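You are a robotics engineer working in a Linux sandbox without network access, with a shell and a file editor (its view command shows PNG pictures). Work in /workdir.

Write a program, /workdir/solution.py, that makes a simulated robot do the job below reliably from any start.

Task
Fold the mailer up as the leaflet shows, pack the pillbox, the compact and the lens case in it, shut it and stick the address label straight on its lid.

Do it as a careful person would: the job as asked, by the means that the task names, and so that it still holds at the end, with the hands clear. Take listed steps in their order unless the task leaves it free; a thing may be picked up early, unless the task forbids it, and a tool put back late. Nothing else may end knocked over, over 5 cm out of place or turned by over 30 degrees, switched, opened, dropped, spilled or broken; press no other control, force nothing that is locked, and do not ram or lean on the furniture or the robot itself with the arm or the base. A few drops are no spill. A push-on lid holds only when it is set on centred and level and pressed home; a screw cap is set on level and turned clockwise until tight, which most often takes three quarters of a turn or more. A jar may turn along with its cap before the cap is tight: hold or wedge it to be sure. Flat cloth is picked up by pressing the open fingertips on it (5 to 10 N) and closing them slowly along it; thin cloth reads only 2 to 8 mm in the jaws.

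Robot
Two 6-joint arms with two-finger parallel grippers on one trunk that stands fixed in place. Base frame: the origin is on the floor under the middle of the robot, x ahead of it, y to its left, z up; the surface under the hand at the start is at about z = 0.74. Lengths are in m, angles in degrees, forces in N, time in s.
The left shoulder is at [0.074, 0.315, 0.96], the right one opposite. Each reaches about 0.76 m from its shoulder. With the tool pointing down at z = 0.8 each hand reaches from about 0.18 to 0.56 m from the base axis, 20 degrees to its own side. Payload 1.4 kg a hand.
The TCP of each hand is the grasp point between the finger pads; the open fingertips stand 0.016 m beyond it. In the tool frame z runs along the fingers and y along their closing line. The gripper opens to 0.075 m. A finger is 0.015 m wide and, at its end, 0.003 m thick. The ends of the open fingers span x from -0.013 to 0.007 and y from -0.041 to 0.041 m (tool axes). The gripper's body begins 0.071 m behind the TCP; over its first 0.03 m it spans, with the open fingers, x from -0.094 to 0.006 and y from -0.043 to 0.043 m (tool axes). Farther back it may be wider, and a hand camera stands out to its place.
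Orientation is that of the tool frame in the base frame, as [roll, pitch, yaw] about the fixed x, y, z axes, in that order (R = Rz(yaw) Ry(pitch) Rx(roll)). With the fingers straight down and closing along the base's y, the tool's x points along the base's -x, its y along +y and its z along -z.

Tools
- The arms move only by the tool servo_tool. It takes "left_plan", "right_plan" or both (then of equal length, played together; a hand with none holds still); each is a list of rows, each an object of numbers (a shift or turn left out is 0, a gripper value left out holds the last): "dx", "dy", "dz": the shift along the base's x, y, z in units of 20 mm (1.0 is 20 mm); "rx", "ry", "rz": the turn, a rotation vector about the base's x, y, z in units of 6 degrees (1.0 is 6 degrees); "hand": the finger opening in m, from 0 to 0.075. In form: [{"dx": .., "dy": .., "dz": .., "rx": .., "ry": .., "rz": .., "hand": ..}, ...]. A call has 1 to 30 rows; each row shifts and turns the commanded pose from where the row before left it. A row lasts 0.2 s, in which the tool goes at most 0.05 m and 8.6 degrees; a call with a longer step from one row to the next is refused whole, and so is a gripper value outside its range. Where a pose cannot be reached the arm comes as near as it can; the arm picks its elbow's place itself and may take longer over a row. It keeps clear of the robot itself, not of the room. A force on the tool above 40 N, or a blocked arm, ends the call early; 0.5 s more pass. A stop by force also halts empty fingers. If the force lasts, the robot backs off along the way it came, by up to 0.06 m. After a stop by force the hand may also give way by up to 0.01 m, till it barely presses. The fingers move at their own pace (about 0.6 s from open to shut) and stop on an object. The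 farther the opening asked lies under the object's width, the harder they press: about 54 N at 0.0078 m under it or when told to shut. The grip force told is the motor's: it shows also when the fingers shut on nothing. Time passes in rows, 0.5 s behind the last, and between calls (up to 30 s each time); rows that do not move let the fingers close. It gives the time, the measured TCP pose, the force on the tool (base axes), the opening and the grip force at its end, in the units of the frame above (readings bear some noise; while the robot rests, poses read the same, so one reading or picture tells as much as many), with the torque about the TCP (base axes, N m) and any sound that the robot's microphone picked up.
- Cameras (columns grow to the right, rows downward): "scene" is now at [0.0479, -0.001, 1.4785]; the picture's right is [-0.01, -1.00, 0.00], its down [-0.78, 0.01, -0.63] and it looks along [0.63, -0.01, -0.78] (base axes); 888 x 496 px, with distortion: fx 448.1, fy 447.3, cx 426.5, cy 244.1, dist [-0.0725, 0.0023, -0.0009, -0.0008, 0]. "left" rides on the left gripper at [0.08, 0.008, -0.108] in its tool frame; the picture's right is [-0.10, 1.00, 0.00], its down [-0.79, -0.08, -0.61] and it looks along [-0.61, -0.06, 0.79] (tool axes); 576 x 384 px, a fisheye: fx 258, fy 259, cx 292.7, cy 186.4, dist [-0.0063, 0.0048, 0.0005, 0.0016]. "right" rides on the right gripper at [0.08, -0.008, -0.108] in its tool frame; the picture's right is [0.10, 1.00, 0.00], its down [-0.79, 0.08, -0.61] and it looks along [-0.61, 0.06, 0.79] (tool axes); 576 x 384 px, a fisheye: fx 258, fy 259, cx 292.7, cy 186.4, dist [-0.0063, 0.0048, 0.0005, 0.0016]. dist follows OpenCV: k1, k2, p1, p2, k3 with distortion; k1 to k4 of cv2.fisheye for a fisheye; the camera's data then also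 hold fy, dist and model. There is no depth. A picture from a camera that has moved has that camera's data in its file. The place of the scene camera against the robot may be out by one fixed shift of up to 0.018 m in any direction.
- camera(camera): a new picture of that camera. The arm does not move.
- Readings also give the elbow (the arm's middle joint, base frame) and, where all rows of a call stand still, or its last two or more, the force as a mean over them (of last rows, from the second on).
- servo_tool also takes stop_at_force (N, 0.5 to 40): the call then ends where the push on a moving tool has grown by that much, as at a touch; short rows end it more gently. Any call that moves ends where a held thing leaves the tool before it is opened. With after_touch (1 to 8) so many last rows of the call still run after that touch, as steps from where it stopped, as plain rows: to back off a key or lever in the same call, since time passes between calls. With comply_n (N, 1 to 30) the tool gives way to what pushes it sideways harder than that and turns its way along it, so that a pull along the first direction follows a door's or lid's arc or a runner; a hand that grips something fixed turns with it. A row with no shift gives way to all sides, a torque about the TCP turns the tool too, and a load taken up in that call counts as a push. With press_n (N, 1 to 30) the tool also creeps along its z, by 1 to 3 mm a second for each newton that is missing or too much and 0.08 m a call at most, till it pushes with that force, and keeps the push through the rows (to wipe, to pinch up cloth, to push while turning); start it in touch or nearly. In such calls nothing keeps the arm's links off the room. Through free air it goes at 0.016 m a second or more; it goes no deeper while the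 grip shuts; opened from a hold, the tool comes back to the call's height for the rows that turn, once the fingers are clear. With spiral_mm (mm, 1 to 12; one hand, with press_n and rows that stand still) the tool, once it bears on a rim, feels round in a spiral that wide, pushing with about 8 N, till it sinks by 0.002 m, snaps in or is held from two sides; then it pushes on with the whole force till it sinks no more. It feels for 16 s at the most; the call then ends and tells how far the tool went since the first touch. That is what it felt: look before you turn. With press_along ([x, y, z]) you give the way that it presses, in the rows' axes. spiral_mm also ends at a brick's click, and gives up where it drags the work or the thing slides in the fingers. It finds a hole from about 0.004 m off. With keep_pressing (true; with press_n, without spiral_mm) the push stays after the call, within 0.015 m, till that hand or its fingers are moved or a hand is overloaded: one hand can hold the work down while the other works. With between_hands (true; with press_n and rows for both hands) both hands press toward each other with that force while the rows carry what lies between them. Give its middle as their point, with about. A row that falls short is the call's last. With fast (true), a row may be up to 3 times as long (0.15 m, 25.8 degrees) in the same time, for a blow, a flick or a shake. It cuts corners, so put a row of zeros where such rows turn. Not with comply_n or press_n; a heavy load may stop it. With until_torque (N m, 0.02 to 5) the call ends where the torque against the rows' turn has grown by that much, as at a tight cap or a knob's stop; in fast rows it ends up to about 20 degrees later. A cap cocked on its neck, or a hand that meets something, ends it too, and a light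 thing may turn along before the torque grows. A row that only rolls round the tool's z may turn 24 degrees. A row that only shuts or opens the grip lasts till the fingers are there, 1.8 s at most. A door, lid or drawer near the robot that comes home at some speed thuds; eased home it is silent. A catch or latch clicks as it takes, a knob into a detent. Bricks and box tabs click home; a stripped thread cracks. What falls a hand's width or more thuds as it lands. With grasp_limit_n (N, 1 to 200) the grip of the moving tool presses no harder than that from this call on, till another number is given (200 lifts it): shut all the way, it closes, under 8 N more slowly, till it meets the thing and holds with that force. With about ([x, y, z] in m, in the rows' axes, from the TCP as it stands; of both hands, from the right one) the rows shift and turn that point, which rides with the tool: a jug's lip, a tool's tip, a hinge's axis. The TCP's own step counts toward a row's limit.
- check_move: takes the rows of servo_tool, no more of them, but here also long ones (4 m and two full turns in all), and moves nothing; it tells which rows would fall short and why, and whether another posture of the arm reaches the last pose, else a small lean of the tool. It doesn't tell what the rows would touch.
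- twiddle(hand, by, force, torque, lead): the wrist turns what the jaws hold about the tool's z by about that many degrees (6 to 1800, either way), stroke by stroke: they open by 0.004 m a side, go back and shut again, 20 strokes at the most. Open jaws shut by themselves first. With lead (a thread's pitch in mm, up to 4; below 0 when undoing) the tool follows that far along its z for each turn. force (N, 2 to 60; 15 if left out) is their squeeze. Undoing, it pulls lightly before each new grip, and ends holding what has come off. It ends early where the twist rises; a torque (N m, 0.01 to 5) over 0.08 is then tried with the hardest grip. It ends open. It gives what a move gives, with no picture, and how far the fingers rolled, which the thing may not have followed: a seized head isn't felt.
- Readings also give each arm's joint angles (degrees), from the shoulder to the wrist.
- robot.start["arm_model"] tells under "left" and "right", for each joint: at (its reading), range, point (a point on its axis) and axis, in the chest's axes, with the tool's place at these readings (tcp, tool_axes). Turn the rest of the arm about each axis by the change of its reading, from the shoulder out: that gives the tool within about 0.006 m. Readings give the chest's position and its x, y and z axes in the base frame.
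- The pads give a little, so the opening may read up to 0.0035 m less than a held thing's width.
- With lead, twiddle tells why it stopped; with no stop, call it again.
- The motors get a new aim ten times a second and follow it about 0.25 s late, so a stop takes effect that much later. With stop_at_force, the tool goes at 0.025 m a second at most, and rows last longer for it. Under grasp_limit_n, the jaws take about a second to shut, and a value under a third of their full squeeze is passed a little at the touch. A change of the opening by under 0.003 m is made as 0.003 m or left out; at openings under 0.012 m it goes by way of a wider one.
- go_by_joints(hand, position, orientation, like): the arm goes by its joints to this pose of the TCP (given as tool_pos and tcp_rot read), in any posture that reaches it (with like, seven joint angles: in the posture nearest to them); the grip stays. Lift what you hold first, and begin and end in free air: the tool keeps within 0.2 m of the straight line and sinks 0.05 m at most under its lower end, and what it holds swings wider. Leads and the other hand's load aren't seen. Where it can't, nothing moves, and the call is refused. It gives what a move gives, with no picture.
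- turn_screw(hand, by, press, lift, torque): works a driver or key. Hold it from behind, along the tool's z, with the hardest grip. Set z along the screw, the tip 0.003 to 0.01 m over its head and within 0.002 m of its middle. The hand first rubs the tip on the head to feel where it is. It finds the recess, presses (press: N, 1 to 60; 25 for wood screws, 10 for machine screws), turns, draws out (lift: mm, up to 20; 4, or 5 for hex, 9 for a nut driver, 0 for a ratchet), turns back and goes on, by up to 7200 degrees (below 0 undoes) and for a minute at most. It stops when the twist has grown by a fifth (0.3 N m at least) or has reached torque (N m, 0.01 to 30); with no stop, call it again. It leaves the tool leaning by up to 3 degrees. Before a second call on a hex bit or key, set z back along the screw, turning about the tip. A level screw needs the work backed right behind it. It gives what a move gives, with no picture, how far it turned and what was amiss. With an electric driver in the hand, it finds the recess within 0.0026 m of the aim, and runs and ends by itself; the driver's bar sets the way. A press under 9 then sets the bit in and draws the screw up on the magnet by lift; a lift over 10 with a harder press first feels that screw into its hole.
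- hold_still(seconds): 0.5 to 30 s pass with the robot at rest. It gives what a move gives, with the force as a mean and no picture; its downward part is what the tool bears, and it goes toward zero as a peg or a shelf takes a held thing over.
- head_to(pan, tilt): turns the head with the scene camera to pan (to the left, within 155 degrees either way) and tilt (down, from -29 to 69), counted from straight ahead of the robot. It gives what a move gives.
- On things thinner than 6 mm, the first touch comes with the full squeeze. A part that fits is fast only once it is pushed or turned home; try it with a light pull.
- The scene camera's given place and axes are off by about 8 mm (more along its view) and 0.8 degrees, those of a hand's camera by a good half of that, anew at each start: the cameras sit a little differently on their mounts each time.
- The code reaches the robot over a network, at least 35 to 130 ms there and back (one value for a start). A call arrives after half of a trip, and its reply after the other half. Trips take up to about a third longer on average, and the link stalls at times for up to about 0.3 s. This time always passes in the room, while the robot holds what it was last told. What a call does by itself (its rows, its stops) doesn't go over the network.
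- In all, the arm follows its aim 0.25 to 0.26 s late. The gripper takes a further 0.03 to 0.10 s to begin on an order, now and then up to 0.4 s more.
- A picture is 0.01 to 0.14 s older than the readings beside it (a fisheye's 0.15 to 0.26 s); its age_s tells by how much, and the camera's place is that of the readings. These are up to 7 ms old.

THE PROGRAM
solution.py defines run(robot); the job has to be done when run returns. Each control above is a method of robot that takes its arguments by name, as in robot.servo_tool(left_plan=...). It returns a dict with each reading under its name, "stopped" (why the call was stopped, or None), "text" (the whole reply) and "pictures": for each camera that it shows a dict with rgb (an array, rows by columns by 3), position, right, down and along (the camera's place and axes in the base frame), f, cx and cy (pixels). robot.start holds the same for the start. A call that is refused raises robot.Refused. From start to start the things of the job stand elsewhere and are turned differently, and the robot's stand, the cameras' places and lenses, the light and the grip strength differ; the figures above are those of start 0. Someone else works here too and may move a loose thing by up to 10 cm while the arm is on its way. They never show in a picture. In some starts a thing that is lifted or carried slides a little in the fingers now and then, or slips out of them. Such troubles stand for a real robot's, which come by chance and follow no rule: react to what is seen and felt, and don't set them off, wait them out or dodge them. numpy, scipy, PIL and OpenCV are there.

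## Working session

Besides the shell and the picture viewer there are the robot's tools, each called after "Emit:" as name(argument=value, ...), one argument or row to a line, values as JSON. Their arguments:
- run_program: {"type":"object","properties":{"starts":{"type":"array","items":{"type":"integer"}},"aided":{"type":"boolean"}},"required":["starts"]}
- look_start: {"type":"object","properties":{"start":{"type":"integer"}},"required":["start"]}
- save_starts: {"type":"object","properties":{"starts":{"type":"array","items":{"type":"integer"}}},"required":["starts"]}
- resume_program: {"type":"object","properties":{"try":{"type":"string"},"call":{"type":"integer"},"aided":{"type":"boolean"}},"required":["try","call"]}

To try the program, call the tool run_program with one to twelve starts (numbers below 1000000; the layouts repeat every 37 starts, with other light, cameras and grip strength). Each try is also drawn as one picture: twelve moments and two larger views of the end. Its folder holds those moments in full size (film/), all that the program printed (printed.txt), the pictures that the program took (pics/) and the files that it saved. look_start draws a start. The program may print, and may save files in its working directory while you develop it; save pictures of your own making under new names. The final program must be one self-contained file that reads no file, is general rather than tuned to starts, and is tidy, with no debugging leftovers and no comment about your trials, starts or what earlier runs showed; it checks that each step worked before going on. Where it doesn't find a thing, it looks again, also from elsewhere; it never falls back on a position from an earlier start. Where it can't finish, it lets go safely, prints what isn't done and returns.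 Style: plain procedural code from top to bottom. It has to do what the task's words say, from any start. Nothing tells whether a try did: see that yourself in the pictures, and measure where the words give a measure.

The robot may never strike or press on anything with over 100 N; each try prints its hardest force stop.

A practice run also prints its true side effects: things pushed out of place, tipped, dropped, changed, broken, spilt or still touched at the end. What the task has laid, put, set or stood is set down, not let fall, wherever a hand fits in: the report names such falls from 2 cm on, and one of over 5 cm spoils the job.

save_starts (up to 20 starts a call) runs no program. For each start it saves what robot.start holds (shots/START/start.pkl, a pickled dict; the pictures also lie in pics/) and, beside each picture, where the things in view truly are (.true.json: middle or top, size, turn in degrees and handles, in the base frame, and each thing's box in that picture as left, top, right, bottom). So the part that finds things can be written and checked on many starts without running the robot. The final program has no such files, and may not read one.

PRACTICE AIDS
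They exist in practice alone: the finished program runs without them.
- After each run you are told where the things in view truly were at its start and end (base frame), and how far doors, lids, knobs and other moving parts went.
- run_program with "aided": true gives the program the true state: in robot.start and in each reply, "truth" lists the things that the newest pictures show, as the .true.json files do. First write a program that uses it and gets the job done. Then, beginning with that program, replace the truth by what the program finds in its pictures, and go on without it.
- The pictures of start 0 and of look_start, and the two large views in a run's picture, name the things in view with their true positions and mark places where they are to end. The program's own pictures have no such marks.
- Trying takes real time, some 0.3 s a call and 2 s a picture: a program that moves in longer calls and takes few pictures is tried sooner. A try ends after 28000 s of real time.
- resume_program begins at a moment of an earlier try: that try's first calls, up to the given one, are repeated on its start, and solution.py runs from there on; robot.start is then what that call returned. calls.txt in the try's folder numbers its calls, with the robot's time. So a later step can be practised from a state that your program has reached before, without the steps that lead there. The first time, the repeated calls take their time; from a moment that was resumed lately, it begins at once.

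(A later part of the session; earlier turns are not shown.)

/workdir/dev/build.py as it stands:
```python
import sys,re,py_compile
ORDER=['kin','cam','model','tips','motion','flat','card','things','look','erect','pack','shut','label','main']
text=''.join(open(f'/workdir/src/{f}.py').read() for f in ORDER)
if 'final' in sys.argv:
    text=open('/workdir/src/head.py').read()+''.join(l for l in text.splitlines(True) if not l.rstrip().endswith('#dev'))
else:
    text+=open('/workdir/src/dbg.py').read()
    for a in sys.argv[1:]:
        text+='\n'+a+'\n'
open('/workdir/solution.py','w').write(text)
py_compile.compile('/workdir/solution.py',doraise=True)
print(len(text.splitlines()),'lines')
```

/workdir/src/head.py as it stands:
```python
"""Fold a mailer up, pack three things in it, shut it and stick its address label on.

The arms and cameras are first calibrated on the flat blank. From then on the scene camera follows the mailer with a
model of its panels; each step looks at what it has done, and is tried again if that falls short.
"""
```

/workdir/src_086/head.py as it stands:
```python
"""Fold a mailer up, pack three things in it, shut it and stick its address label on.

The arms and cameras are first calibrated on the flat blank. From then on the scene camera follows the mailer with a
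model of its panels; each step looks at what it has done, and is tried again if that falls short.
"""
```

```bash
cd /workdir && cat src/shut.py src/label.py
```

```text
def on_tuck(tuck=8, force=0, twist=0, lid=0):
    """The hand on the upright tuck flap, pressing the mailer down through the lid and twisting the flap."""
    F = panel('tuck', back=90, lid=lid, tuck=tuck)
    T = F @ inv(panel('tuck', back=90)) @ pose((0.0565, 0.03, 0.2015), 90, 40, 0, PADS)
    push = np.array((3 * twist, 0, -force))
    return T, None, np.r_[push, np.cross(apply(F, (0.229, 0.03, 0)) - apply(T, (0, 0, -TIP)), push) - (0, twist, 0)]


def take_tuck(hand):
    """Grip the tuck flap from the side, and hold the lid upright by it."""
    T = on_tuck(max(S['angles'].get('tuck', 0), 3), lid=S['angles']['lid'])[0]
    approach(hand, [(moved(T, -0.03, 0.15, 0.02), 0.06), moved(T, 0, 0.07, 0.015)])
    play(hand, [T])
    settle(hand, tries=2)
    play(hand, [(None, 0.012)], rest=2)
    clamp(hand, 'the tuck flap')
    play(hand, [on_tuck(force=5), on_tuck(force=10)])
    S['angles'].update(lid=0, tuck=0)
    with contextlib.suppress(Failed):
        look()


def drop_tuck(hand):
    relax(hand, 0.03)
    T = local(hand)
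    play(hand, [moved(T, 0, 0.07, 0.015), moved(T, -0.05, 0.2, 0)], 0.15)


def on_wing(wing, heading, pitch, room, force=0.0, off=0.0015):
    """One fingertip on the lid's wing, and the other behind the lid with some room."""
    F = panel('wing', back=90, wing=wing)
    P = apply(F, (0.1915, 0.117, -off))
    gap = 0.058 + room - P[0]
    return pose(P, heading, pitch, 0, (-0.002, -gap / 2, 0)), gap, F[:3, 2] * force


def fold_wing(hand):
    """Bend the lid's wing in and pinch it against the lid, while the other hand holds the lid by the tuck flap."""
    name, other = hand + ' wing', OTHER[hand]
    put_back()
    take_tuck(other)
    T, gap, _ = on_wing(0, 110, 36, 0.06, off=0.018)
    approach(hand, [(moved(T, -0.03, 0.07, 0.07), gap), moved(T, 0, 0.03, 0.03), T])
    DEV['show'] = [name, 'lid', 'tuck']  #dev
    for row in ((5, 110, 38, 0.04, 1.5), (30, 105, 44, 0.026, 2.5), (60, 98, 50, 0.018, 3), (90, 90, 56, 0.013, 3),
                (112, 90, 56, 0.007, 3), (132, 90, 56, 0.003, 2), (148, 90, 56, 0, 1), (161, 90, 56, 0, 0)):
        key = on_wing(*row)
        brace = None, None, key[2] * (-0.45, 0.8, 0) + (0, 0, -12)
        move(0.06, **{hand: in_base(hand, key, S['box']), other: in_base(other, brace, S['box'])})
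        make_up(hand, 0.5)
        tell('wing %d' % row[0], hand, 'scene')  #dev
    stay(hand, 8)
    tell('pinched', hand, 'scene')  #dev
    DEV['show'] = None  #dev
    unload(hand)
    T = on_wing(75, 95, 52, 0.018, off=0.008)[0]
    play(hand, [on_wing(140, 90, 56, 0.006), on_wing(110, 90, 56, 0.01), (T, 0.055), moved(T, -0.02, 0.06, 0.05)], 0.08)
    drop_tuck(other)
    park('left', 'right')
    look({name: 87}, {name: (-10, 125), 'lid': (-15, 15), 'tuck': (-20, 20)})
    if S['angles'][name] < 81:
        raise Failed('a wing does not stay in')


def over_tuck(lid, tuck, along, push=NO_PUSH, lift=0.0):
    """One fingertip on the tuck flap, along from its crease, and the other behind the lid."""
    F, G = panel('tuck', back=90, lid=lid, tuck=tuck), panel('lid', back=90, lid=lid)
    P, O = apply(F, (0.229 + along, 0.018, -0.0015 - lift)), apply(G, (0.229, 0.018, -0.0015 - 0.006 * (tuck < 100)))
    roll = math.radians(max(0, lid - 35))
    line = np.array((math.cos(roll), 0, math.sin(roll)))
    T, gap = span(P, P + line * ((O - P) @ G[:3, 2] / (line @ G[:3, 2])), 90, 38)
    return T, 0.034 if lid > 5 else gap, push


def on_lid(lid, roll, gap, force):
    """The rear fingertip on the lid, near its front edge."""
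    Q, a = apply(panel('lid', back=90, lid=lid), (0.197, 0.018, -0.0015)), math.radians(roll)
    return (*span(Q - gap * np.array((math.cos(a), 0, math.sin(a))), Q, 90, 38), (0, 0, -force))


def hold_edge(hand):
    """Hold the mailer down by the outer edge of a side wall, with one fingertip on its top and one against its face."""
    T = pose((0, 0.0837, LID_TOP), 180, 12, 50, (0.002, -0.0045, 0))
    approach(hand, [(moved(T, -0.03, 0.06, 0.06), 0.009), moved(T, 0, 0.016, 0.005)])
    play(hand, [(moved(T, 0, -0.001, 0.003), None, (0, -0.5, 0)), (T, None, (0, -1, -6)), (None, None, (0, -2, -14))], 0.03)


def leave_edge(hand):
    unload(hand)
    T = local(hand)
    play(hand, [moved(T, 0, 0.012, 0.006), moved(T, -0.03, 0.09, 0.06)], 0.1)


def shut(hand='right'):
    """One hand twists the tuck flap forward, then holds the mailer. The other takes the flap over, keeps it bent
    while it swings the lid down until the flap is behind the front wall, and presses the lid home."""
    other = OTHER[hand]
    if S['angles']['lid'] < 20:
        put_back()
    take_tuck(other)
    strain(other, [on_tuck(tuck, 6, twist) for tuck, twist in ((16, 0.15), (30, 0.17), (45, 0.14), (62, 0.12), (78, 0.12))], gain=0.5)
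    peek('twisted')  #dev
    T, gap, _ = over_tuck(0, 78, 0.047, lift=0.012)
    approach(hand, [(moved(T, -0.03, 0.12, 0.02), gap), moved(T, 0, 0.02, 0.015), T])
    play(hand, [over_tuck(0, 80, 0.047, (0.35, 0, -2))], 0.03, 2)
    relax(other, 0.025)
    play(other, [local(other) @ frame(None, (0, 0, -0.06)), pose((-0.06, 0.16, 0.16), 160, 20, 35)], 0.12)
    DEV['show'] = ['lid', 'tuck', 'left wing']  #dev
    tell('handed', hand, other)  #dev
    hold_edge(other)
    tell('edge', other)  #dev
    swing = ((0, 95, 0.044, (0, 0, -2.5)), (0, 110, 0.04, (0.5, 0, -3.3)), (2, 120, 0.036, (-0.5, 0, -4)),
             (14, 122, 0.034, (-1.8, 0, -6)), (27, 122, 0.034, (-1, 0, -6)), (40, 122, 0.034, (0, 0, -5)),
             (52, 122, 0.034, (0, 0, -4)), (62, 122, 0.032, (0, 0, -3.5)), (69, 122, 0.03, (0, 0, -3.5)))
    for row in swing:
        strain(hand, [over_tuck(*row)], 0.05, 0.4)
        tell('swing %d %d' % row[:2], hand, other)  #dev
    for row in ((72, 20, 0.036, 4), (75, 6, 0.042, 5), (81, 0, 0.055, 7), (88, 0, 0.06, 10)):
        strain(hand, [on_lid(*row)], 0.05, 0.3)
        tell('in %d' % row[0], hand, other)  #dev
    leave_edge(other)
    play(hand, [on_lid(90, 0, 0.06, 20)], 0.05, 4)
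    DEV['show'] = None  #dev
    lift_off(hand)
    park('left', 'right')
    look({'lid': 90, 'tuck': 90, 'left wing': 90, 'right wing': 90}, {'lid': (-15, 93), 'tuck': (-20, 100)})
    if S['angles']['lid'] < 86:
        raise Failed('the lid does not stay shut')


LID_TOP = 0.0645
LABEL_Y = -0.018
NEAR_RIGHT_HAND = up(planar(0.42, -0.1), FLOOR)


def pinch(heading, pitch, lean, x=0.0, z=0.0, gap=0.0):
    """In the label's axes: the hand leaning back from its free end, with the foremost corner of the lower fingertip
    at x and z from where it pinches."""
    s, corner = 1 if heading > 180 else -1, -0.013 if pitch < 0 else 0.007
    return pose((x - 0.028, -s * (corner + 0.003), z), heading, pitch, s * lean, (corner, s * gap / 2, 0))


def peel_keys(L, heading, pitch, lean):
    """Down before the label's free end, under it, shut on it, and up."""
    rows = (((-12, -0.034, 0.05, 0.04), (-3, -0.034, 0.012, 0.04), (0, -0.034, -0.013, 0.04)), ((0, -0.002, -0.013, 0.04),),
            ((0, -0.001, -0.005, 0.018), (0, 0, 0, 0.0)), ((0, 0.005, 0.02, 0.0), (0, 0.015, 0.045, 0.0), (-8, 0.02, 0.1, 0.0)))
    return [[(L @ pinch(heading, pitch, lean + more, x, z, gap), gap) for more, x, z, gap in part] for part in rows]


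def lay_key(B, held, slope, z=0.0, x=0.0, gap=0.0):
    """The hand, which has the pose held on the label, with the label's far end on the lid and the rest of it rising
    at a slope."""
    edge = apply(held, [(-0.013, 0, 0), (0.007, 0, 0)])[:, 0].max()
    a, length = math.radians(slope), 0.045 - edge
    chord = length * (1 - 0.07 * (1 - slope / 49) ** 2)
    tilt = frame(ry(math.pi / 4), (0.0485 + x - chord * math.cos(a), LABEL_Y, LID_TOP + z + length * math.sin(a)))
    return B @ tilt @ frame(None, (-edge, 0, gap / 2)) @ held, gap


def best_pinch(L):
    """The heading, pitch and lean with which the right hand reaches the label on the feeder, and where the mailer
    has to stand for the hand to lay the label on."""
    ways = [(270, pitch) for pitch in (-10, 0, -18, 10)] + [(90, -22), (90, -30)]
    choices = itertools.product(enumerate(ways), enumerate((45, 38, 31)), enumerate((S['box'], NEAR_RIGHT_HAND)))
    for (_, way), (_, lean), (_, B) in sorted(choices, key=lambda c: c[0][0] + 1.5 * c[1][0] + 2.2 * c[2][0]):
        poses = [T for part in peel_keys(L, *way, lean) for T, _ in part]
        wrists = np.array([apply(T, (-0.044, 0, -0.182))[:2] for T in poses])
        laying = [lay_key(B, pinch(*way, 90), *row)[0] for row in ((49, 0.06), (3, 0, -0.045))]
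        if (reach_margin('right', poses) > 0.05 and reach_margin('right', laying) > 0.09
                and np.linalg.norm(wrists - (0.06, -0.3), axis=1).min() > 0.16 and passable('right', poses)):
            note('pinch', way, lean, B is NEAR_RIGHT_HAND)  #dev
            return (*way, lean), B
    raise Failed('the label is out of reach')


def shove(B):
    """Push the shut mailer to the right with both fingertips of the left hand."""
    T = pose((0, 0.102, 0.022), 90, 32)
    approach('left', [(moved(T, 0, 0.04, 0.1), 0.07), moved(T, 0, 0.015)])
    play('left', [T])
    S['box'] = B
    play('left', [T, moved(T, 0, 0.02)], 0.08)
    play('left', [moved(T, 0, 0.06, 0.1)], 0.15)
    park('left')
    look()


def peel_label():
    """Peel the label off the feeder with the right hand. Gives the hand's pose on the label."""
    spot('right', 'label')
    L = S['label']
    views = [moved(pose(L[:3, 3], heading, pitch), -0.02, 0, 0.075) for pitch in (20, 32, 42, 5) for heading in (200, 180)]
    view = max(views, key=lambda T: min(reach_margin('right', [T, up(T, 0.04)]), 0.1))
    move(0.18, right=[(up(view, 0.04), WIDE), view])
    settle('right', within=0.002, tries=2)
    way, B = best_pinch(L)
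    if B is NEAR_RIGHT_HAND:
        shove(B)
    seen, sure = locate(picture('right'), eye_of('right'), 'label', L[:2, 3], 0.03)
    note('hover label %.2f' % sure, (seen - L)[:3, 3] * 1000, '%.1f' % yaw_of(inv(L) @ seen), miss(seen, 'address label'))  #dev
    if sure < 1 or np.linalg.norm(seen[:2, 3] - L[:2, 3]) > 0.025:
        raise Failed('the feeder was moved')
    down, under, close, off = peel_keys(seen, *way)
    move(right=down)
    settle('right')
    move(0.03, right=under)
    settle('right', tries=2)
    peek('under', 'right')  #dev
    move(0.02, 3, dict(grasp_limit_n=200), right=close)
    squeeze('right')
    move(0.03, right=off)
    left_over = locate(picture('right'), eye_of('right'), 'label', seen[:2, 3], 0.015)[1]
    note('peeled', width('right'), '%.2f' % left_over)  #dev
    if left_over > 1.2:
        raise Failed('the label was missed')
    S['peeled'] = True
    return pinch(*way[:2], 90)


def lay_label(held):
    """Touch the hanging label's far end to the lid, lay the rest down toward the robot, and slip the fingers off it."""
    has_moved()
    at = partial(lay_key, S['box'], held)
    move(right=[at(49, 0.06), at(49, 0.02)])
    settle('right')
    peek('over')  #dev
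    move(0.03, 2, right=[at(slope) for slope in (47, 38, 28, 18, 8, 3)])
    way_in = [pose((0.03, 0.22, 0.14), 110, 35), pose((0.045, 0.11, 0.11), 75, 50)]
    play('left', [(way_in[0], 0.0), way_in[1]], 0.15)
    hold('left', pose((0.033, LABEL_Y + 0.006, LID_TOP + 0.001), 70, 52, 0, PADS), 8, 0.03)
    peek('pressed')  #dev
    move(0.03, 2, right=[at(3, gap=0.012)])
    move(0.03, right=[at(3, 0.001, -0.02, 0.012), at(3, 0.001, -0.045, 0.012)])
    lift_off('left', 0.03)
    play('left', way_in[::-1], 0.15)
    park('left')
    move(right=[at(3, 0.06, -0.05, 0.012)])
    park('right')


def label_on_lid():
    """The label's pose in the mailer's axes, or None if it is not on the lid."""
    look()
    base = FLOOR + LID_TOP - STANDS['label'][0]
    T, sure = find(picture('scene'), S['scene'], 'label', base, S['box'][:2, 3], 0.06, ' on the lid')
    note('on lid %.2f' % sure, (inv(S['box']) @ T)[:2, 3] * 1000, '%.1f' % yaw_of(inv(S['box']) @ T), miss(T, 'address label'))  #dev
    return inv(S['box']) @ T if sure > 1 else None


def press_label(L):
    """Press the label on all along, with both fingertips."""
    hand = 'left' if (S['box'] @ L)[1, 3] > 0 else 'right'
    for along, high in ((0.034, 0.05), (0.012, 0.01), (-0.01, 0.01), (-0.032, 0.01)):
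        x, y, _ = apply(L, (along, 0, 0))
        T = pose((np.clip(x, -0.045, 0.045), y * SIDE[hand], LID_TOP + 0.001), 180, 25, 0, PADS)
        play(hand, [(up(T, high), 0.036), up(T, 0.008)], 0.15)
        play(hand, [T, (None, None, (0, 0, -12))], 0.04, 3)
        play(hand, [(up(T, 0.01), None, NO_PUSH)])
    lift_off(hand, 0.05)
    park(hand)


def stick_label():
    park('left', 'right')
    if not S.get('peeled') or label_on_lid() is None:
        lay_label(peel_label())
    L = label_on_lid()
    if L is None:
        raise Failed('the label is not on the lid')
    press_label(L)
    L = label_on_lid()
    if L is None or abs(yaw_of(L)) > 10:
        raise Failed('the label is not straight on the lid')
```

```bash
cd /workdir && python3 dev/build.py && python3 dev/dry.py 10 12 28 2>&1 | cut -c1-250 | tail -8; nproc
```

```text
2204 lines
10 yaw -59 [[7, 7], 'sticking the label on: the label is not on the lid'] [('-0.025',), (['0.44', '0.37'],), (array([365., -20.]),), ((270, -10), 45, False)] {} 646 s
12 yaw 60 [[7, 7], 'sticking the label on: the label is not on the lid'] [('-0.020',), (['0.43', '0.38'],), (array([365., -20.]),), ((270, -10), 45, False)] {} 641 s
28 yaw -41 [[7, 7], 'sticking the label on: the label is not on the lid'] [('0.025',), (['0.37', '0.44'],), (array([365.,  30.]),), ((90, -22), 45, True)] {} 650 s
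2
```

Emit:
run_program(
  starts=[119,121,123,124,125,126,127,129,131,132,135,136],
  aided=true,
)

```text
start 119: the program ran to its end; ended at 1376 s after 874 calls; force stops 17, the hardest at 49 N; side effects: none; picture: runs/091_start119/film.png
truly, at the start (base frame, m): mailer middle [0.451, 0.025, 0.741], turned -104.0 degrees; pillbox middle [0.613, 0.478, 0.759], turned 16.0 degrees; mailer inside top [0.455, 0.024, 0.743], turned -104.0 degrees; compact middle [0.635, 0.401, 0.758], turned 16.0 degrees; lens case middle [0.657, 0.324, 0.758], turned 16.0 degrees; address label middle [0.535, -0.304, 0.815], turned -102.0 degrees; mailer right inner wall middle [0.404, -0.159, 0.741], turned to 0.0 degrees (shut 90.0, open 0.0); label feeder middle [0.572, -0.312, 0.777], turned -102.0 degrees; mailer right wall top middle [0.413, -0.125, 0.741], turned to 0.0 degrees (shut 90.0, open 0.0); mailer right outer wall middle [0.421, -0.092, 0.741], turned to -0.0 degrees (shut 90.0, open 0.0); mailer right front ear middle [0.34, -0.061, 0.741], turned to -0.0 degrees (shut 90.0, open 0.0); mailer right back ear middle [0.508, -0.103, 0.741], turned to 0.0 degrees (shut 90.0, open 0.0)
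truly, at the end (base frame, m): address label middle [0.426, 0.034, 0.804], turned -88.0 degrees; mailer left wall top middle [0.416, 0.14, 0.805], turned to 89.4 degrees (shut 90.0, open 0.0); label feeder middle [0.572, -0.311, 0.777], turned -102.0 degrees; mailer left outer wall middle [0.416, 0.144, 0.773], turned to 89.6 degrees (shut 90.0, open 0.0); mailer left inner wall middle [0.416, 0.136, 0.774], turned to 90.0 degrees (shut 90.0, open 0.0); mailer lid middle [0.419, 0.055, 0.802], turned to 91.5 degrees (shut 90.0, open 0.0); mailer front wall middle [0.361, 0.054, 0.773], turned to 89.4 degrees (shut 90.0, open 0.0); mailer right wall top middle [0.421, -0.03, 0.805], turned to 85.9 degrees (shut 90.0, open 0.0)
truly, parts that move: mailer right inner wall turns from 90 (shut) to 0 (open) degrees: 0 at the start, -0.1 to 128 on the way, 93.4 at the end; mailer right wall top turns from 90 (shut) to 0 (open) degrees: 0 at the start, -0.1 to 88.3 on the way, 85.9 at the end; mailer right outer wall turns from 90 (shut) to 0 (open) degrees: -0 at the start, -2.5 to 90.4 on the way, 89.6 at the end; mailer right front ear turns from 90 (shut) to 0 (open) degrees: -0 at the start, -75.5 to 166.9 on the way, 89.5 at the end; mailer right back ear turns from 90 (shut) to 0 (open) degrees: 0 at the start, 0 to 163 on the way, 89.5 at the end; mailer left front ear turns from 90 (shut) to 0 (open) degrees: -0 at the start, -75.5 to 168.2 on the way, 89.5 at the end; mailer left inner wall turns from 90 (shut) to 0 (open) degrees: 0 at the start, 0 to 130.4 on the way, 90 at the end; mailer left wall top turns from 90 (shut) to 0 (open) degrees: 0 at the start, 0 to 92 on the way, 89.4 at the end
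The mailer is packed, shut and labelled.

start 121: the program ran to its end; ended at 1293 s after 760 calls; force stops 0; side effects: none; picture: runs/091_start121/film.png
truly, at the start (base frame, m): mailer middle [0.463, -0.09, 0.741], turned -149.0 degrees; pillbox middle [0.598, 0.348, 0.759], turned -10.0 degrees; mailer inside top [0.465, -0.093, 0.743], turned -149.0 degrees; compact middle [0.584, 0.27, 0.758], turned -10.0 degrees; lens case middle [0.569, 0.191, 0.758], turned -10.0 degrees; address label middle [0.423, -0.521, 0.815], turned -98.0 degrees; mailer right wall top middle [0.33, -0.169, 0.741], turned to 0.0 degrees (shut 90.0, open 0.0); mailer right inner wall middle [0.3, -0.187, 0.741], turned to 0.0 degrees (shut 90.0, open 0.0); mailer right outer wall middle [0.36, -0.151, 0.741], turned to -0.0 degrees (shut 90.0, open 0.0); mailer right front ear middle [0.324, -0.072, 0.741], turned to -0.0 degrees (shut 90.0, open 0.0); mailer right back ear middle [0.413, -0.221, 0.741], turned to 0.0 degrees (shut 90.0, open 0.0); mailer front wall middle [0.418, -0.015, 0.741], turned to 0.0 degrees (shut 90.0, open 0.0); mailer back wall middle [0.508, -0.166, 0.741], turned to -0.0 degrees (shut 90.0, open 0.0); mailer right lid wing middle [0.466, -0.291, 0.741], turned to 0.0 degrees (shut 90.0, open 0.0); mailer lid middle [0.552, -0.24, 0.741], turned to -0.0 degrees (shut 90.0, open 0.0); mailer left front ear middle [0.513, 0.041, 0.741], turned to -0.0 degrees (shut 90.0, open 0.0)
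truly, at the end (base frame, m): address label middle [0.428, -0.025, 0.804], turned -89.0 degrees; label feeder middle [0.461, -0.526, 0.777], turned -98.0 degrees; mailer right wall top middle [0.427, -0.094, 0.805], turned to 87.2 degrees (shut 90.0, open 0.0); mailer right outer wall middle [0.428, -0.098, 0.773], turned to 89.6 degrees (shut 90.0, open 0.0); mailer right inner wall middle [0.427, -0.091, 0.774], turned to 92.1 degrees (shut 90.0, open 0.0); mailer left wall top middle [0.423, 0.076, 0.805], turned to 85.9 degrees (shut 90.0, open 0.0); lost property board middle [0.583, 0.265, 0.745], turned -10.0 degrees; mailer left outer wall middle [0.423, 0.079, 0.773], turned to 89.6 degrees (shut 90.0, open 0.0)
truly, parts that move: mailer right wall top turns from 90 (shut) to 0 (open) degrees: 0 at the start, -0.2 to 89.5 on the way, 87.2 at the end; mailer right inner wall turns from 90 (shut) to 0 (open) degrees: 0 at the start, 0 to 127.6 on the way, 92.1 at the end; mailer right outer wall turns from 90 (shut) to 0 (open) degrees: -0 at the start, -1.6 to 90.4 on the way, 89.6 at the end; mailer right front ear turns from 90 (shut) to 0 (open) degrees: -0 at the start, -76.5 to 165.3 on the way, 89.5 at the end; mailer right back ear turns from 90 (shut) to 0 (open) degrees: 0 at the start, -0.1 to 165.8 on the way, 89.5 at the end; mailer front wall turns from 90 (shut) to 0 (open) degrees: 0 at the start, -40 to 160.5 on the way, 89.4 at the end; mailer back wall turns from 90 (shut) to 0 (open) degrees: -0 at the start, -0.2 to 116.3 on the way, 90.9 at the end; mailer right lid wing turns from 90 (shut) to 0 (open) degrees: 0 at the start, 0 to 169.2 on the way, 95.6 at the end
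The mailer is packed, shut and labelled.

start 123: the program ran to its end; ended at 1198 s after 773 calls; force stops 0; side effects: none; picture: runs/091_start123/film.png
truly, at the start (base frame, m): mailer middle [0.417, -0.044, 0.741], turned -30.0 degrees; pillbox middle [0.483, 0.462, 0.759], turned 7.0 degrees; mailer inside top [0.419, -0.041, 0.743], turned -30.0 degrees; compact middle [0.493, 0.383, 0.758], turned 7.0 degrees; lens case middle [0.503, 0.304, 0.758], turned 7.0 degrees; address label middle [0.471, -0.375, 0.815], turned -93.0 degrees; mailer left front ear middle [0.279, -0.064, 0.741], turned to -0.0 degrees (shut 90.0, open 0.0); mailer left outer wall middle [0.313, 0.016, 0.741], turned to -0.0 degrees (shut 90.0, open 0.0); mailer left wall top middle [0.283, 0.033, 0.741], turned to -0.0 degrees (shut 90.0, open 0.0); mailer left inner wall middle [0.254, 0.05, 0.741], turned to -0.0 degrees (shut 90.0, open 0.0); mailer front wall middle [0.374, -0.12, 0.741], turned to 0.0 degrees (shut 90.0, open 0.0); mailer left back ear middle [0.365, 0.086, 0.741], turned to 0.0 degrees (shut 90.0, open 0.0); mailer back wall middle [0.461, 0.032, 0.741], turned to -0.0 degrees (shut 90.0, open 0.0); mailer right front ear middle [0.469, -0.174, 0.741], turned to -0.0 degrees (shut 90.0, open 0.0); mailer right outer wall middle [0.521, -0.104, 0.741], turned to -0.0 degrees (shut 90.0, open 0.0); lost property board middle [0.494, 0.378, 0.745], turned 7.0 degrees
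truly, at the end (base frame, m): mailer middle [0.431, -0.026, 0.741], turned -87.0 degrees; pillbox middle [0.467, -0.026, 0.752], turned -90.0 degrees; mailer inside top [0.435, -0.025, 0.743], turned -87.0 degrees; compact middle [0.423, 0.007, 0.751], turned 26.0 degrees; lens case middle [0.418, -0.059, 0.751], turned -84.0 degrees; address label middle [0.471, -0.375, 0.815], turned -93.0 degrees; label feeder middle [0.509, -0.377, 0.777], turned -93.0 degrees; lost property board middle [0.494, 0.378, 0.745], turned 7.0 degrees; mailer right lid wing middle [0.432, -0.101, 0.817], turned to 93.0 degrees (shut 90.0, open 0.0); mailer right wall top middle [0.436, -0.111, 0.805], turned to 86.0 degrees (shut 90.0, open 0.0); mailer tuck flap middle [0.369, -0.029, 0.863], turned to 43.2 degrees (shut 90.0, open 0.0); mailer right outer wall middle [0.436, -0.114, 0.773], turned to 89.6 degrees (shut 90.0, open 0.0); mailer left lid wing middle [0.424, 0.051, 0.817], turned to 91.2 degrees (shut 90.0, open 0.0); mailer left wall top middle [0.427, 0.06, 0.805], turned to 86.3 degrees (shut 90.0, open 0.0)
truly, parts that move: mailer left front ear turns from 90 (shut) to 0 (open) degrees: -0 at the start, -75.1 to 167.2 on the way, 89.5 at the end; mailer left outer wall turns from 90 (shut) to 0 (open) degrees: -0 at the start, -2.8 to 90.5 on the way, 89.6 at the end; mailer left wall top turns from 90 (shut) to 0 (open) degrees: -0 at the start, -0.1 to 87.3 on the way, 86.3 at the end; mailer left inner wall turns from 90 (shut) to 0 (open) degrees: -0 at the start, -0.1 to 138.9 on the way, 93.1 at the end; mailer front wall turns from 90 (shut) to 0 (open) degrees: 0 at the start, -44.7 to 160.1 on the way, 90.9 at the end; mailer left back ear turns from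 90 (shut) to 0 (open) degrees: 0 at the start, -0.2 to 151.7 on the way, 90 at the end; mailer back wall turns from 90 (shut) to 0 (open) degrees: -0 at the start, -0.2 to 115.2 on the way, 91.2 at the end; mailer right front ear turns from 90 (shut) to 0 (open) degrees: -0 at the start, -75.1 to 172 on the way, 89.5 at the end
Stopped at shutting the lid: a place is out of the left hand's reach.
Not done: shutting the lid, sticking the label on.

start 124: the program ran to its end; ended at 1241 s after 750 calls; force stops 0; side effects: none; picture: runs/091_start124/film.png
truly, at the start (base frame, m): mailer middle [0.473, 0.079, 0.741], turned -87.0 degrees; pillbox middle [0.57, 0.447, 0.759], turned -88.0 degrees; mailer inside top [0.477, 0.079, 0.743], turned -87.0 degrees; compact middle [0.49, 0.444, 0.758], turned -88.0 degrees; lens case middle [0.41, 0.44, 0.758], turned -88.0 degrees; address label middle [0.503, -0.288, 0.815], turned -89.0 degrees; label feeder middle [0.541, -0.287, 0.777], turned -89.0 degrees; lost property board middle [0.485, 0.444, 0.745], turned -88.0 degrees; mailer right inner wall middle [0.483, -0.11, 0.741], turned to 0.0 degrees (shut 90.0, open 0.0); mailer right wall top middle [0.482, -0.075, 0.741], turned to 0.0 degrees (shut 90.0, open 0.0); mailer right front ear middle [0.393, -0.035, 0.741], turned to -0.0 degrees (shut 90.0, open 0.0); mailer right outer wall middle [0.48, -0.041, 0.741], turned to -0.0 degrees (shut 90.0, open 0.0)
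truly, at the end (base frame, m): address label middle [0.443, 0.042, 0.804], turned -87.0 degrees; lost property board middle [0.485, 0.444, 0.745], turned -88.0 degrees; mailer left wall top middle [0.435, 0.144, 0.805], turned to 87.2 degrees (shut 90.0, open 0.0); label feeder middle [0.541, -0.287, 0.777], turned -89.0 degrees; mailer left outer wall middle [0.435, 0.148, 0.773], turned to 89.6 degrees (shut 90.0, open 0.0); mailer left inner wall middle [0.436, 0.14, 0.774], turned to 92.2 degrees (shut 90.0, open 0.0); mailer lid middle [0.441, 0.059, 0.803], turned to 91.1 degrees (shut 90.0, open 0.0); mailer front wall middle [0.383, 0.056, 0.773], turned to 89.4 degrees (shut 90.0, open 0.0); mailer tuck flap middle [0.386, 0.056, 0.773], turned to 88.5 degrees (shut 90.0, open 0.0)
truly, parts that move: mailer right inner wall turns from 90 (shut) to 0 (open) degrees: 0 at the start, -0.2 to 124.6 on the way, 93.5 at the end; mailer right wall top turns from 90 (shut) to 0 (open) degrees: 0 at the start, -0.1 to 88.5 on the way, 85.8 at the end; mailer right front ear turns from 90 (shut) to 0 (open) degrees: -0 at the start, -29.4 to 172 on the way, 89.5 at the end; mailer right outer wall turns from 90 (shut) to 0 (open) degrees: -0 at the start, -2.7 to 90.5 on the way, 89.6 at the end; mailer left inner wall turns from 90 (shut) to 0 (open) degrees: 0 at the start, -0.3 to 135.8 on the way, 92.2 at the end; mailer left front ear turns from 90 (shut) to 0 (open) degrees: -0 at the start, -29.4 to 170.8 on the way, 89.5 at the end; mailer left wall top turns from 90 (shut) to 0 (open) degrees: 0 at the start, -0.5 to 88.3 on the way, 87.2 at the end; mailer left outer wall turns from 90 (shut) to 0 (open) degrees: -0 at the start, -2.8 to 90.5 on the way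, 89.6 at the end
The mailer is packed, shut and labelled.

start 125: the program ran to its end; ended at 973 s after 578 calls; force stops 4, the hardest at 42 N; side effects: none; picture: runs/091_start125/film.png
truly, at the start (base frame, m): mailer middle [0.374, 0.048, 0.741], turned -74.0 degrees; pillbox middle [0.591, 0.427, 0.759], turned -45.0 degrees; mailer inside top [0.377, 0.05, 0.743], turned -74.0 degrees; compact middle [0.535, 0.37, 0.758], turned -45.0 degrees; lens case middle [0.478, 0.314, 0.758], turned -45.0 degrees; address label middle [0.403, -0.327, 0.815], turned -97.0 degrees; mailer right front ear middle [0.32, -0.081, 0.741], turned to -0.0 degrees (shut 90.0, open 0.0); mailer front wall middle [0.289, 0.025, 0.741], turned to 0.0 degrees (shut 90.0, open 0.0); mailer right outer wall middle [0.406, -0.067, 0.741], turned to -0.0 degrees (shut 90.0, open 0.0); mailer right wall top middle [0.415, -0.101, 0.741], turned to 0.0 degrees (shut 90.0, open 0.0); mailer left front ear middle [0.26, 0.131, 0.741], turned to -0.0 degrees (shut 90.0, open 0.0); mailer right inner wall middle [0.425, -0.134, 0.741], turned to 0.0 degrees (shut 90.0, open 0.0); mailer right back ear middle [0.487, -0.034, 0.741], turned to 0.0 degrees (shut 90.0, open 0.0); mailer left outer wall middle [0.341, 0.164, 0.741], turned to -0.0 degrees (shut 90.0, open 0.0); mailer back wall middle [0.458, 0.072, 0.741], turned to -0.0 degrees (shut 90.0, open 0.0); mailer left wall top middle [0.332, 0.198, 0.741], turned to 0.0 degrees (shut 90.0, open 0.0)
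truly, at the end (base frame, m): mailer middle [0.42, 0.004, 0.741], turned -92.0 degrees; pillbox middle [0.591, 0.427, 0.759], turned -45.0 degrees; mailer inside top [0.424, 0.004, 0.743], turned -92.0 degrees; compact middle [0.535, 0.37, 0.758], turned -45.0 degrees; lens case middle [0.478, 0.314, 0.758], turned -45.0 degrees; address label middle [0.403, -0.327, 0.815], turned -97.0 degrees; label feeder middle [0.441, -0.331, 0.777], turned -97.0 degrees; mailer left inner wall middle [0.427, 0.183, 0.764], turned to 46.4 degrees (shut 90.0, open 0.0); mailer right inner wall middle [0.414, -0.155, 0.792], turned to 65.2 degrees (shut 90.0, open 0.0); lost property board middle [0.531, 0.367, 0.745], turned -45.0 degrees; mailer right wall top middle [0.414, -0.148, 0.761], turned to 1.2 degrees (shut 90.0, open 0.0); mailer left wall top middle [0.426, 0.159, 0.742], turned to 1.0 degrees (shut 90.0, open 0.0); mailer left lid wing middle [0.513, 0.101, 0.855], turned to 0.0 degrees (shut 90.0, open 0.0); mailer left front ear middle [0.39, 0.09, 0.773], turned to 91.3 degrees (shut 90.0, open 0.0); mailer right lid wing middle [0.506, -0.099, 0.855], turned to -1.4 degrees (shut 90.0, open 0.0); mailer left outer wall middle [0.424, 0.124, 0.742], turned to 0.0 degrees (shut 90.0, open 0.0)
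truly, parts that move: mailer right front ear turns from 90 (shut) to 0 (open) degrees: -0 at the start, -77.4 to 166.2 on the way, 88.4 at the end; mailer front wall turns from 90 (shut) to 0 (open) degrees: 0 at the start, -39.2 to 160.8 on the way, 87.6 at the end; mailer right outer wall turns from 90 (shut) to 0 (open) degrees: -0 at the start, -1.7 to 51.5 on the way, 16.7 at the end; mailer right wall top turns from 90 (shut) to 0 (open) degrees: 0 at the start, -1 to 8.5 on the way, 1.2 at the end; mailer left front ear turns from 90 (shut) to 0 (open) degrees: -0 at the start, -77.4 to 163.9 on the way, 91.3 at the end; mailer right inner wall turns from 90 (shut) to 0 (open) degrees: 0 at the start, -0.1 to 113.4 on the way, 65.2 at the end; mailer right back ear turns from 90 (shut) to 0 (open) degrees: 0 at the start, 0 to 160.1 on the way, 89.4 at the end; mailer left outer wall turns from 90 (shut) to 0 (open) degrees: -0 at the start, -1.6 to 0.9 on the way, 0 at the end
Stopped at locking the left side wall: the side wall was missed.
Not done: locking the left side wall, packing the pillbox, packing the compact, packing the lens case, folding the left wing in, folding the right wing in, shutting the lid, sticking the label on.

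start 126: the program ran to its end; ended at 1273 s after 751 calls; force stops 0; side effects: none; picture: runs/091_start126/film.png
truly, at the start (base frame, m): mailer middle [0.401, -0.04, 0.741], turned -101.0 degrees; pillbox middle [0.597, 0.447, 0.759], turned -23.0 degrees; mailer inside top [0.405, -0.041, 0.743], turned -101.0 degrees; compact middle [0.566, 0.374, 0.758], turned -23.0 degrees; lens case middle [0.534, 0.3, 0.758], turned -23.0 degrees; address label middle [0.457, -0.383, 0.815], turned -121.0 degrees; mailer right front ear middle [0.295, -0.132, 0.741], turned to -0.0 degrees (shut 90.0, open 0.0); mailer front wall middle [0.315, -0.023, 0.741], turned to 0.0 degrees (shut 90.0, open 0.0); mailer right outer wall middle [0.378, -0.158, 0.741], turned to -0.0 degrees (shut 90.0, open 0.0); mailer right wall top middle [0.371, -0.192, 0.741], turned to 0.0 degrees (shut 90.0, open 0.0); mailer right inner wall middle [0.365, -0.226, 0.741], turned to 0.0 degrees (shut 90.0, open 0.0); mailer right back ear middle [0.465, -0.164, 0.741], turned to 0.0 degrees (shut 90.0, open 0.0); mailer back wall middle [0.487, -0.057, 0.741], turned to -0.0 degrees (shut 90.0, open 0.0); mailer left front ear middle [0.336, 0.084, 0.741], turned to -0.0 degrees (shut 90.0, open 0.0); mailer left outer wall middle [0.423, 0.078, 0.741], turned to -0.0 degrees (shut 90.0, open 0.0); mailer left wall top middle [0.43, 0.112, 0.741], turned to 0.0 degrees (shut 90.0, open 0.0)
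truly, at the end (base frame, m): address label middle [0.433, -0.015, 0.804], turned -88.0 degrees; label feeder middle [0.49, -0.402, 0.777], turned -121.0 degrees; lost property board middle [0.564, 0.369, 0.745], turned -23.0 degrees; mailer left wall top middle [0.431, 0.088, 0.805], turned to 87.2 degrees (shut 90.0, open 0.0); mailer right wall top middle [0.432, -0.082, 0.805], turned to 86.5 degrees (shut 90.0, open 0.0); mailer left outer wall middle [0.431, 0.092, 0.773], turned to 89.6 degrees (shut 90.0, open 0.0); mailer left inner wall middle [0.431, 0.085, 0.774], turned to 92.1 degrees (shut 90.0, open 0.0); mailer right outer wall middle [0.432, -0.085, 0.773], turned to 89.6 degrees (shut 90.0, open 0.0); mailer right inner wall middle [0.432, -0.078, 0.774], turned to 92.9 degrees (shut 90.0, open 0.0)
truly, parts that move: mailer right front ear turns from 90 (shut) to 0 (open) degrees: -0 at the start, -76.4 to 169.7 on the way, 89.5 at the end; mailer front wall turns from 90 (shut) to 0 (open) degrees: 0 at the start, -40.2 to 160.5 on the way, 89.4 at the end; mailer right outer wall turns from 90 (shut) to 0 (open) degrees: -0 at the start, -2 to 90.4 on the way, 89.6 at the end; mailer right wall top turns from 90 (shut) to 0 (open) degrees: 0 at the start, -0.1 to 89 on the way, 86.5 at the end; mailer right inner wall turns from 90 (shut) to 0 (open) degrees: 0 at the start, 0 to 134.8 on the way, 92.9 at the end; mailer right back ear turns from 90 (shut) to 0 (open) degrees: 0 at the start, 0 to 158.2 on the way, 89.5 at the end; mailer back wall turns from 90 (shut) to 0 (open) degrees: -0 at the start, -0.2 to 137.3 on the way, 90.9 at the end; mailer left front ear turns from 90 (shut) to 0 (open) degrees: -0 at the start, -76.4 to 164.9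 on the way, 89.5 at the end
The mailer is packed, shut and labelled.

start 127: the program ran to its end; ended at 1309 s after 806 calls; force stops 1, the hardest at 40 N; side effects: none; picture: runs/091_start127/film.png
truly, at the start (base frame, m): mailer middle [0.443, -0.115, 0.741], turned -58.0 degrees; pillbox middle [0.378, 0.349, 0.759], turned 60.0 degrees; mailer inside top [0.446, -0.113, 0.743], turned -58.0 degrees; compact middle [0.447, 0.309, 0.758], turned 60.0 degrees; lens case middle [0.516, 0.269, 0.758], turned 60.0 degrees; address label middle [0.384, -0.437, 0.815], turned -117.0 degrees; mailer left front ear middle [0.311, -0.068, 0.741], turned to -0.0 degrees (shut 90.0, open 0.0); mailer front wall middle [0.368, -0.161, 0.741], turned to 0.0 degrees (shut 90.0, open 0.0); mailer left outer wall middle [0.379, -0.013, 0.741], turned to -0.0 degrees (shut 90.0, open 0.0); mailer left wall top middle [0.36, 0.016, 0.741], turned to 0.0 degrees (shut 90.0, open 0.0); mailer left inner wall middle [0.342, 0.045, 0.741], turned to 0.0 degrees (shut 90.0, open 0.0); mailer right front ear middle [0.428, -0.254, 0.741], turned to -0.0 degrees (shut 90.0, open 0.0); mailer left back ear middle [0.457, 0.025, 0.741], turned to 0.0 degrees (shut 90.0, open 0.0); mailer back wall middle [0.517, -0.068, 0.741], turned to -0.0 degrees (shut 90.0, open 0.0); mailer right outer wall middle [0.506, -0.216, 0.741], turned to -0.0 degrees (shut 90.0, open 0.0); lost property board middle [0.451, 0.306, 0.745], turned 60.0 degrees
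truly, at the end (base frame, m): address label middle [0.42, -0.054, 0.804], turned -91.0 degrees; label feeder middle [0.418, -0.454, 0.777], turned -117.0 degrees; lost property board middle [0.451, 0.306, 0.745], turned 60.0 degrees; mailer right wall top middle [0.415, -0.123, 0.805], turned to 85.6 degrees (shut 90.0, open 0.0); mailer right outer wall middle [0.415, -0.126, 0.773], turned to 89.6 degrees (shut 90.0, open 0.0); mailer right inner wall middle [0.415, -0.119, 0.774], turned to 93.7 degrees (shut 90.0, open 0.0); mailer left wall top middle [0.416, 0.048, 0.805], turned to 86.5 degrees (shut 90.0, open 0.0)
truly, parts that move: mailer left front ear turns from 90 (shut) to 0 (open) degrees: -0 at the start, -77.2 to 164.4 on the way, 89.5 at the end; mailer front wall turns from 90 (shut) to 0 (open) degrees: 0 at the start, -40.6 to 160.8 on the way, 89.4 at the end; mailer left outer wall turns from 90 (shut) to 0 (open) degrees: -0 at the start, -1.6 to 90.5 on the way, 89.6 at the end; mailer left wall top turns from 90 (shut) to 0 (open) degrees: 0 at the start, -0.1 to 87.6 on the way, 86.5 at the end; mailer left inner wall turns from 90 (shut) to 0 (open) degrees: 0 at the start, 0 to 137.3 on the way, 92.8 at the end; mailer right front ear turns from 90 (shut) to 0 (open) degrees: -0 at the start, -77.2 to 172 on the way, 89.5 at the end; mailer left back ear turns from 90 (shut) to 0 (open) degrees: 0 at the start, 0 to 162.1 on the way, 90 at the end; mailer back wall turns from 90 (shut) to 0 (open) degrees: -0 at the start, -0.2 to 116.4 on the way, 90.9 at the end
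The mailer is packed, shut and labelled.

start 129: the program ran to its end; ended at 1323 s after 781 calls; force stops 0; side effects: none; picture: runs/091_start129/film.png
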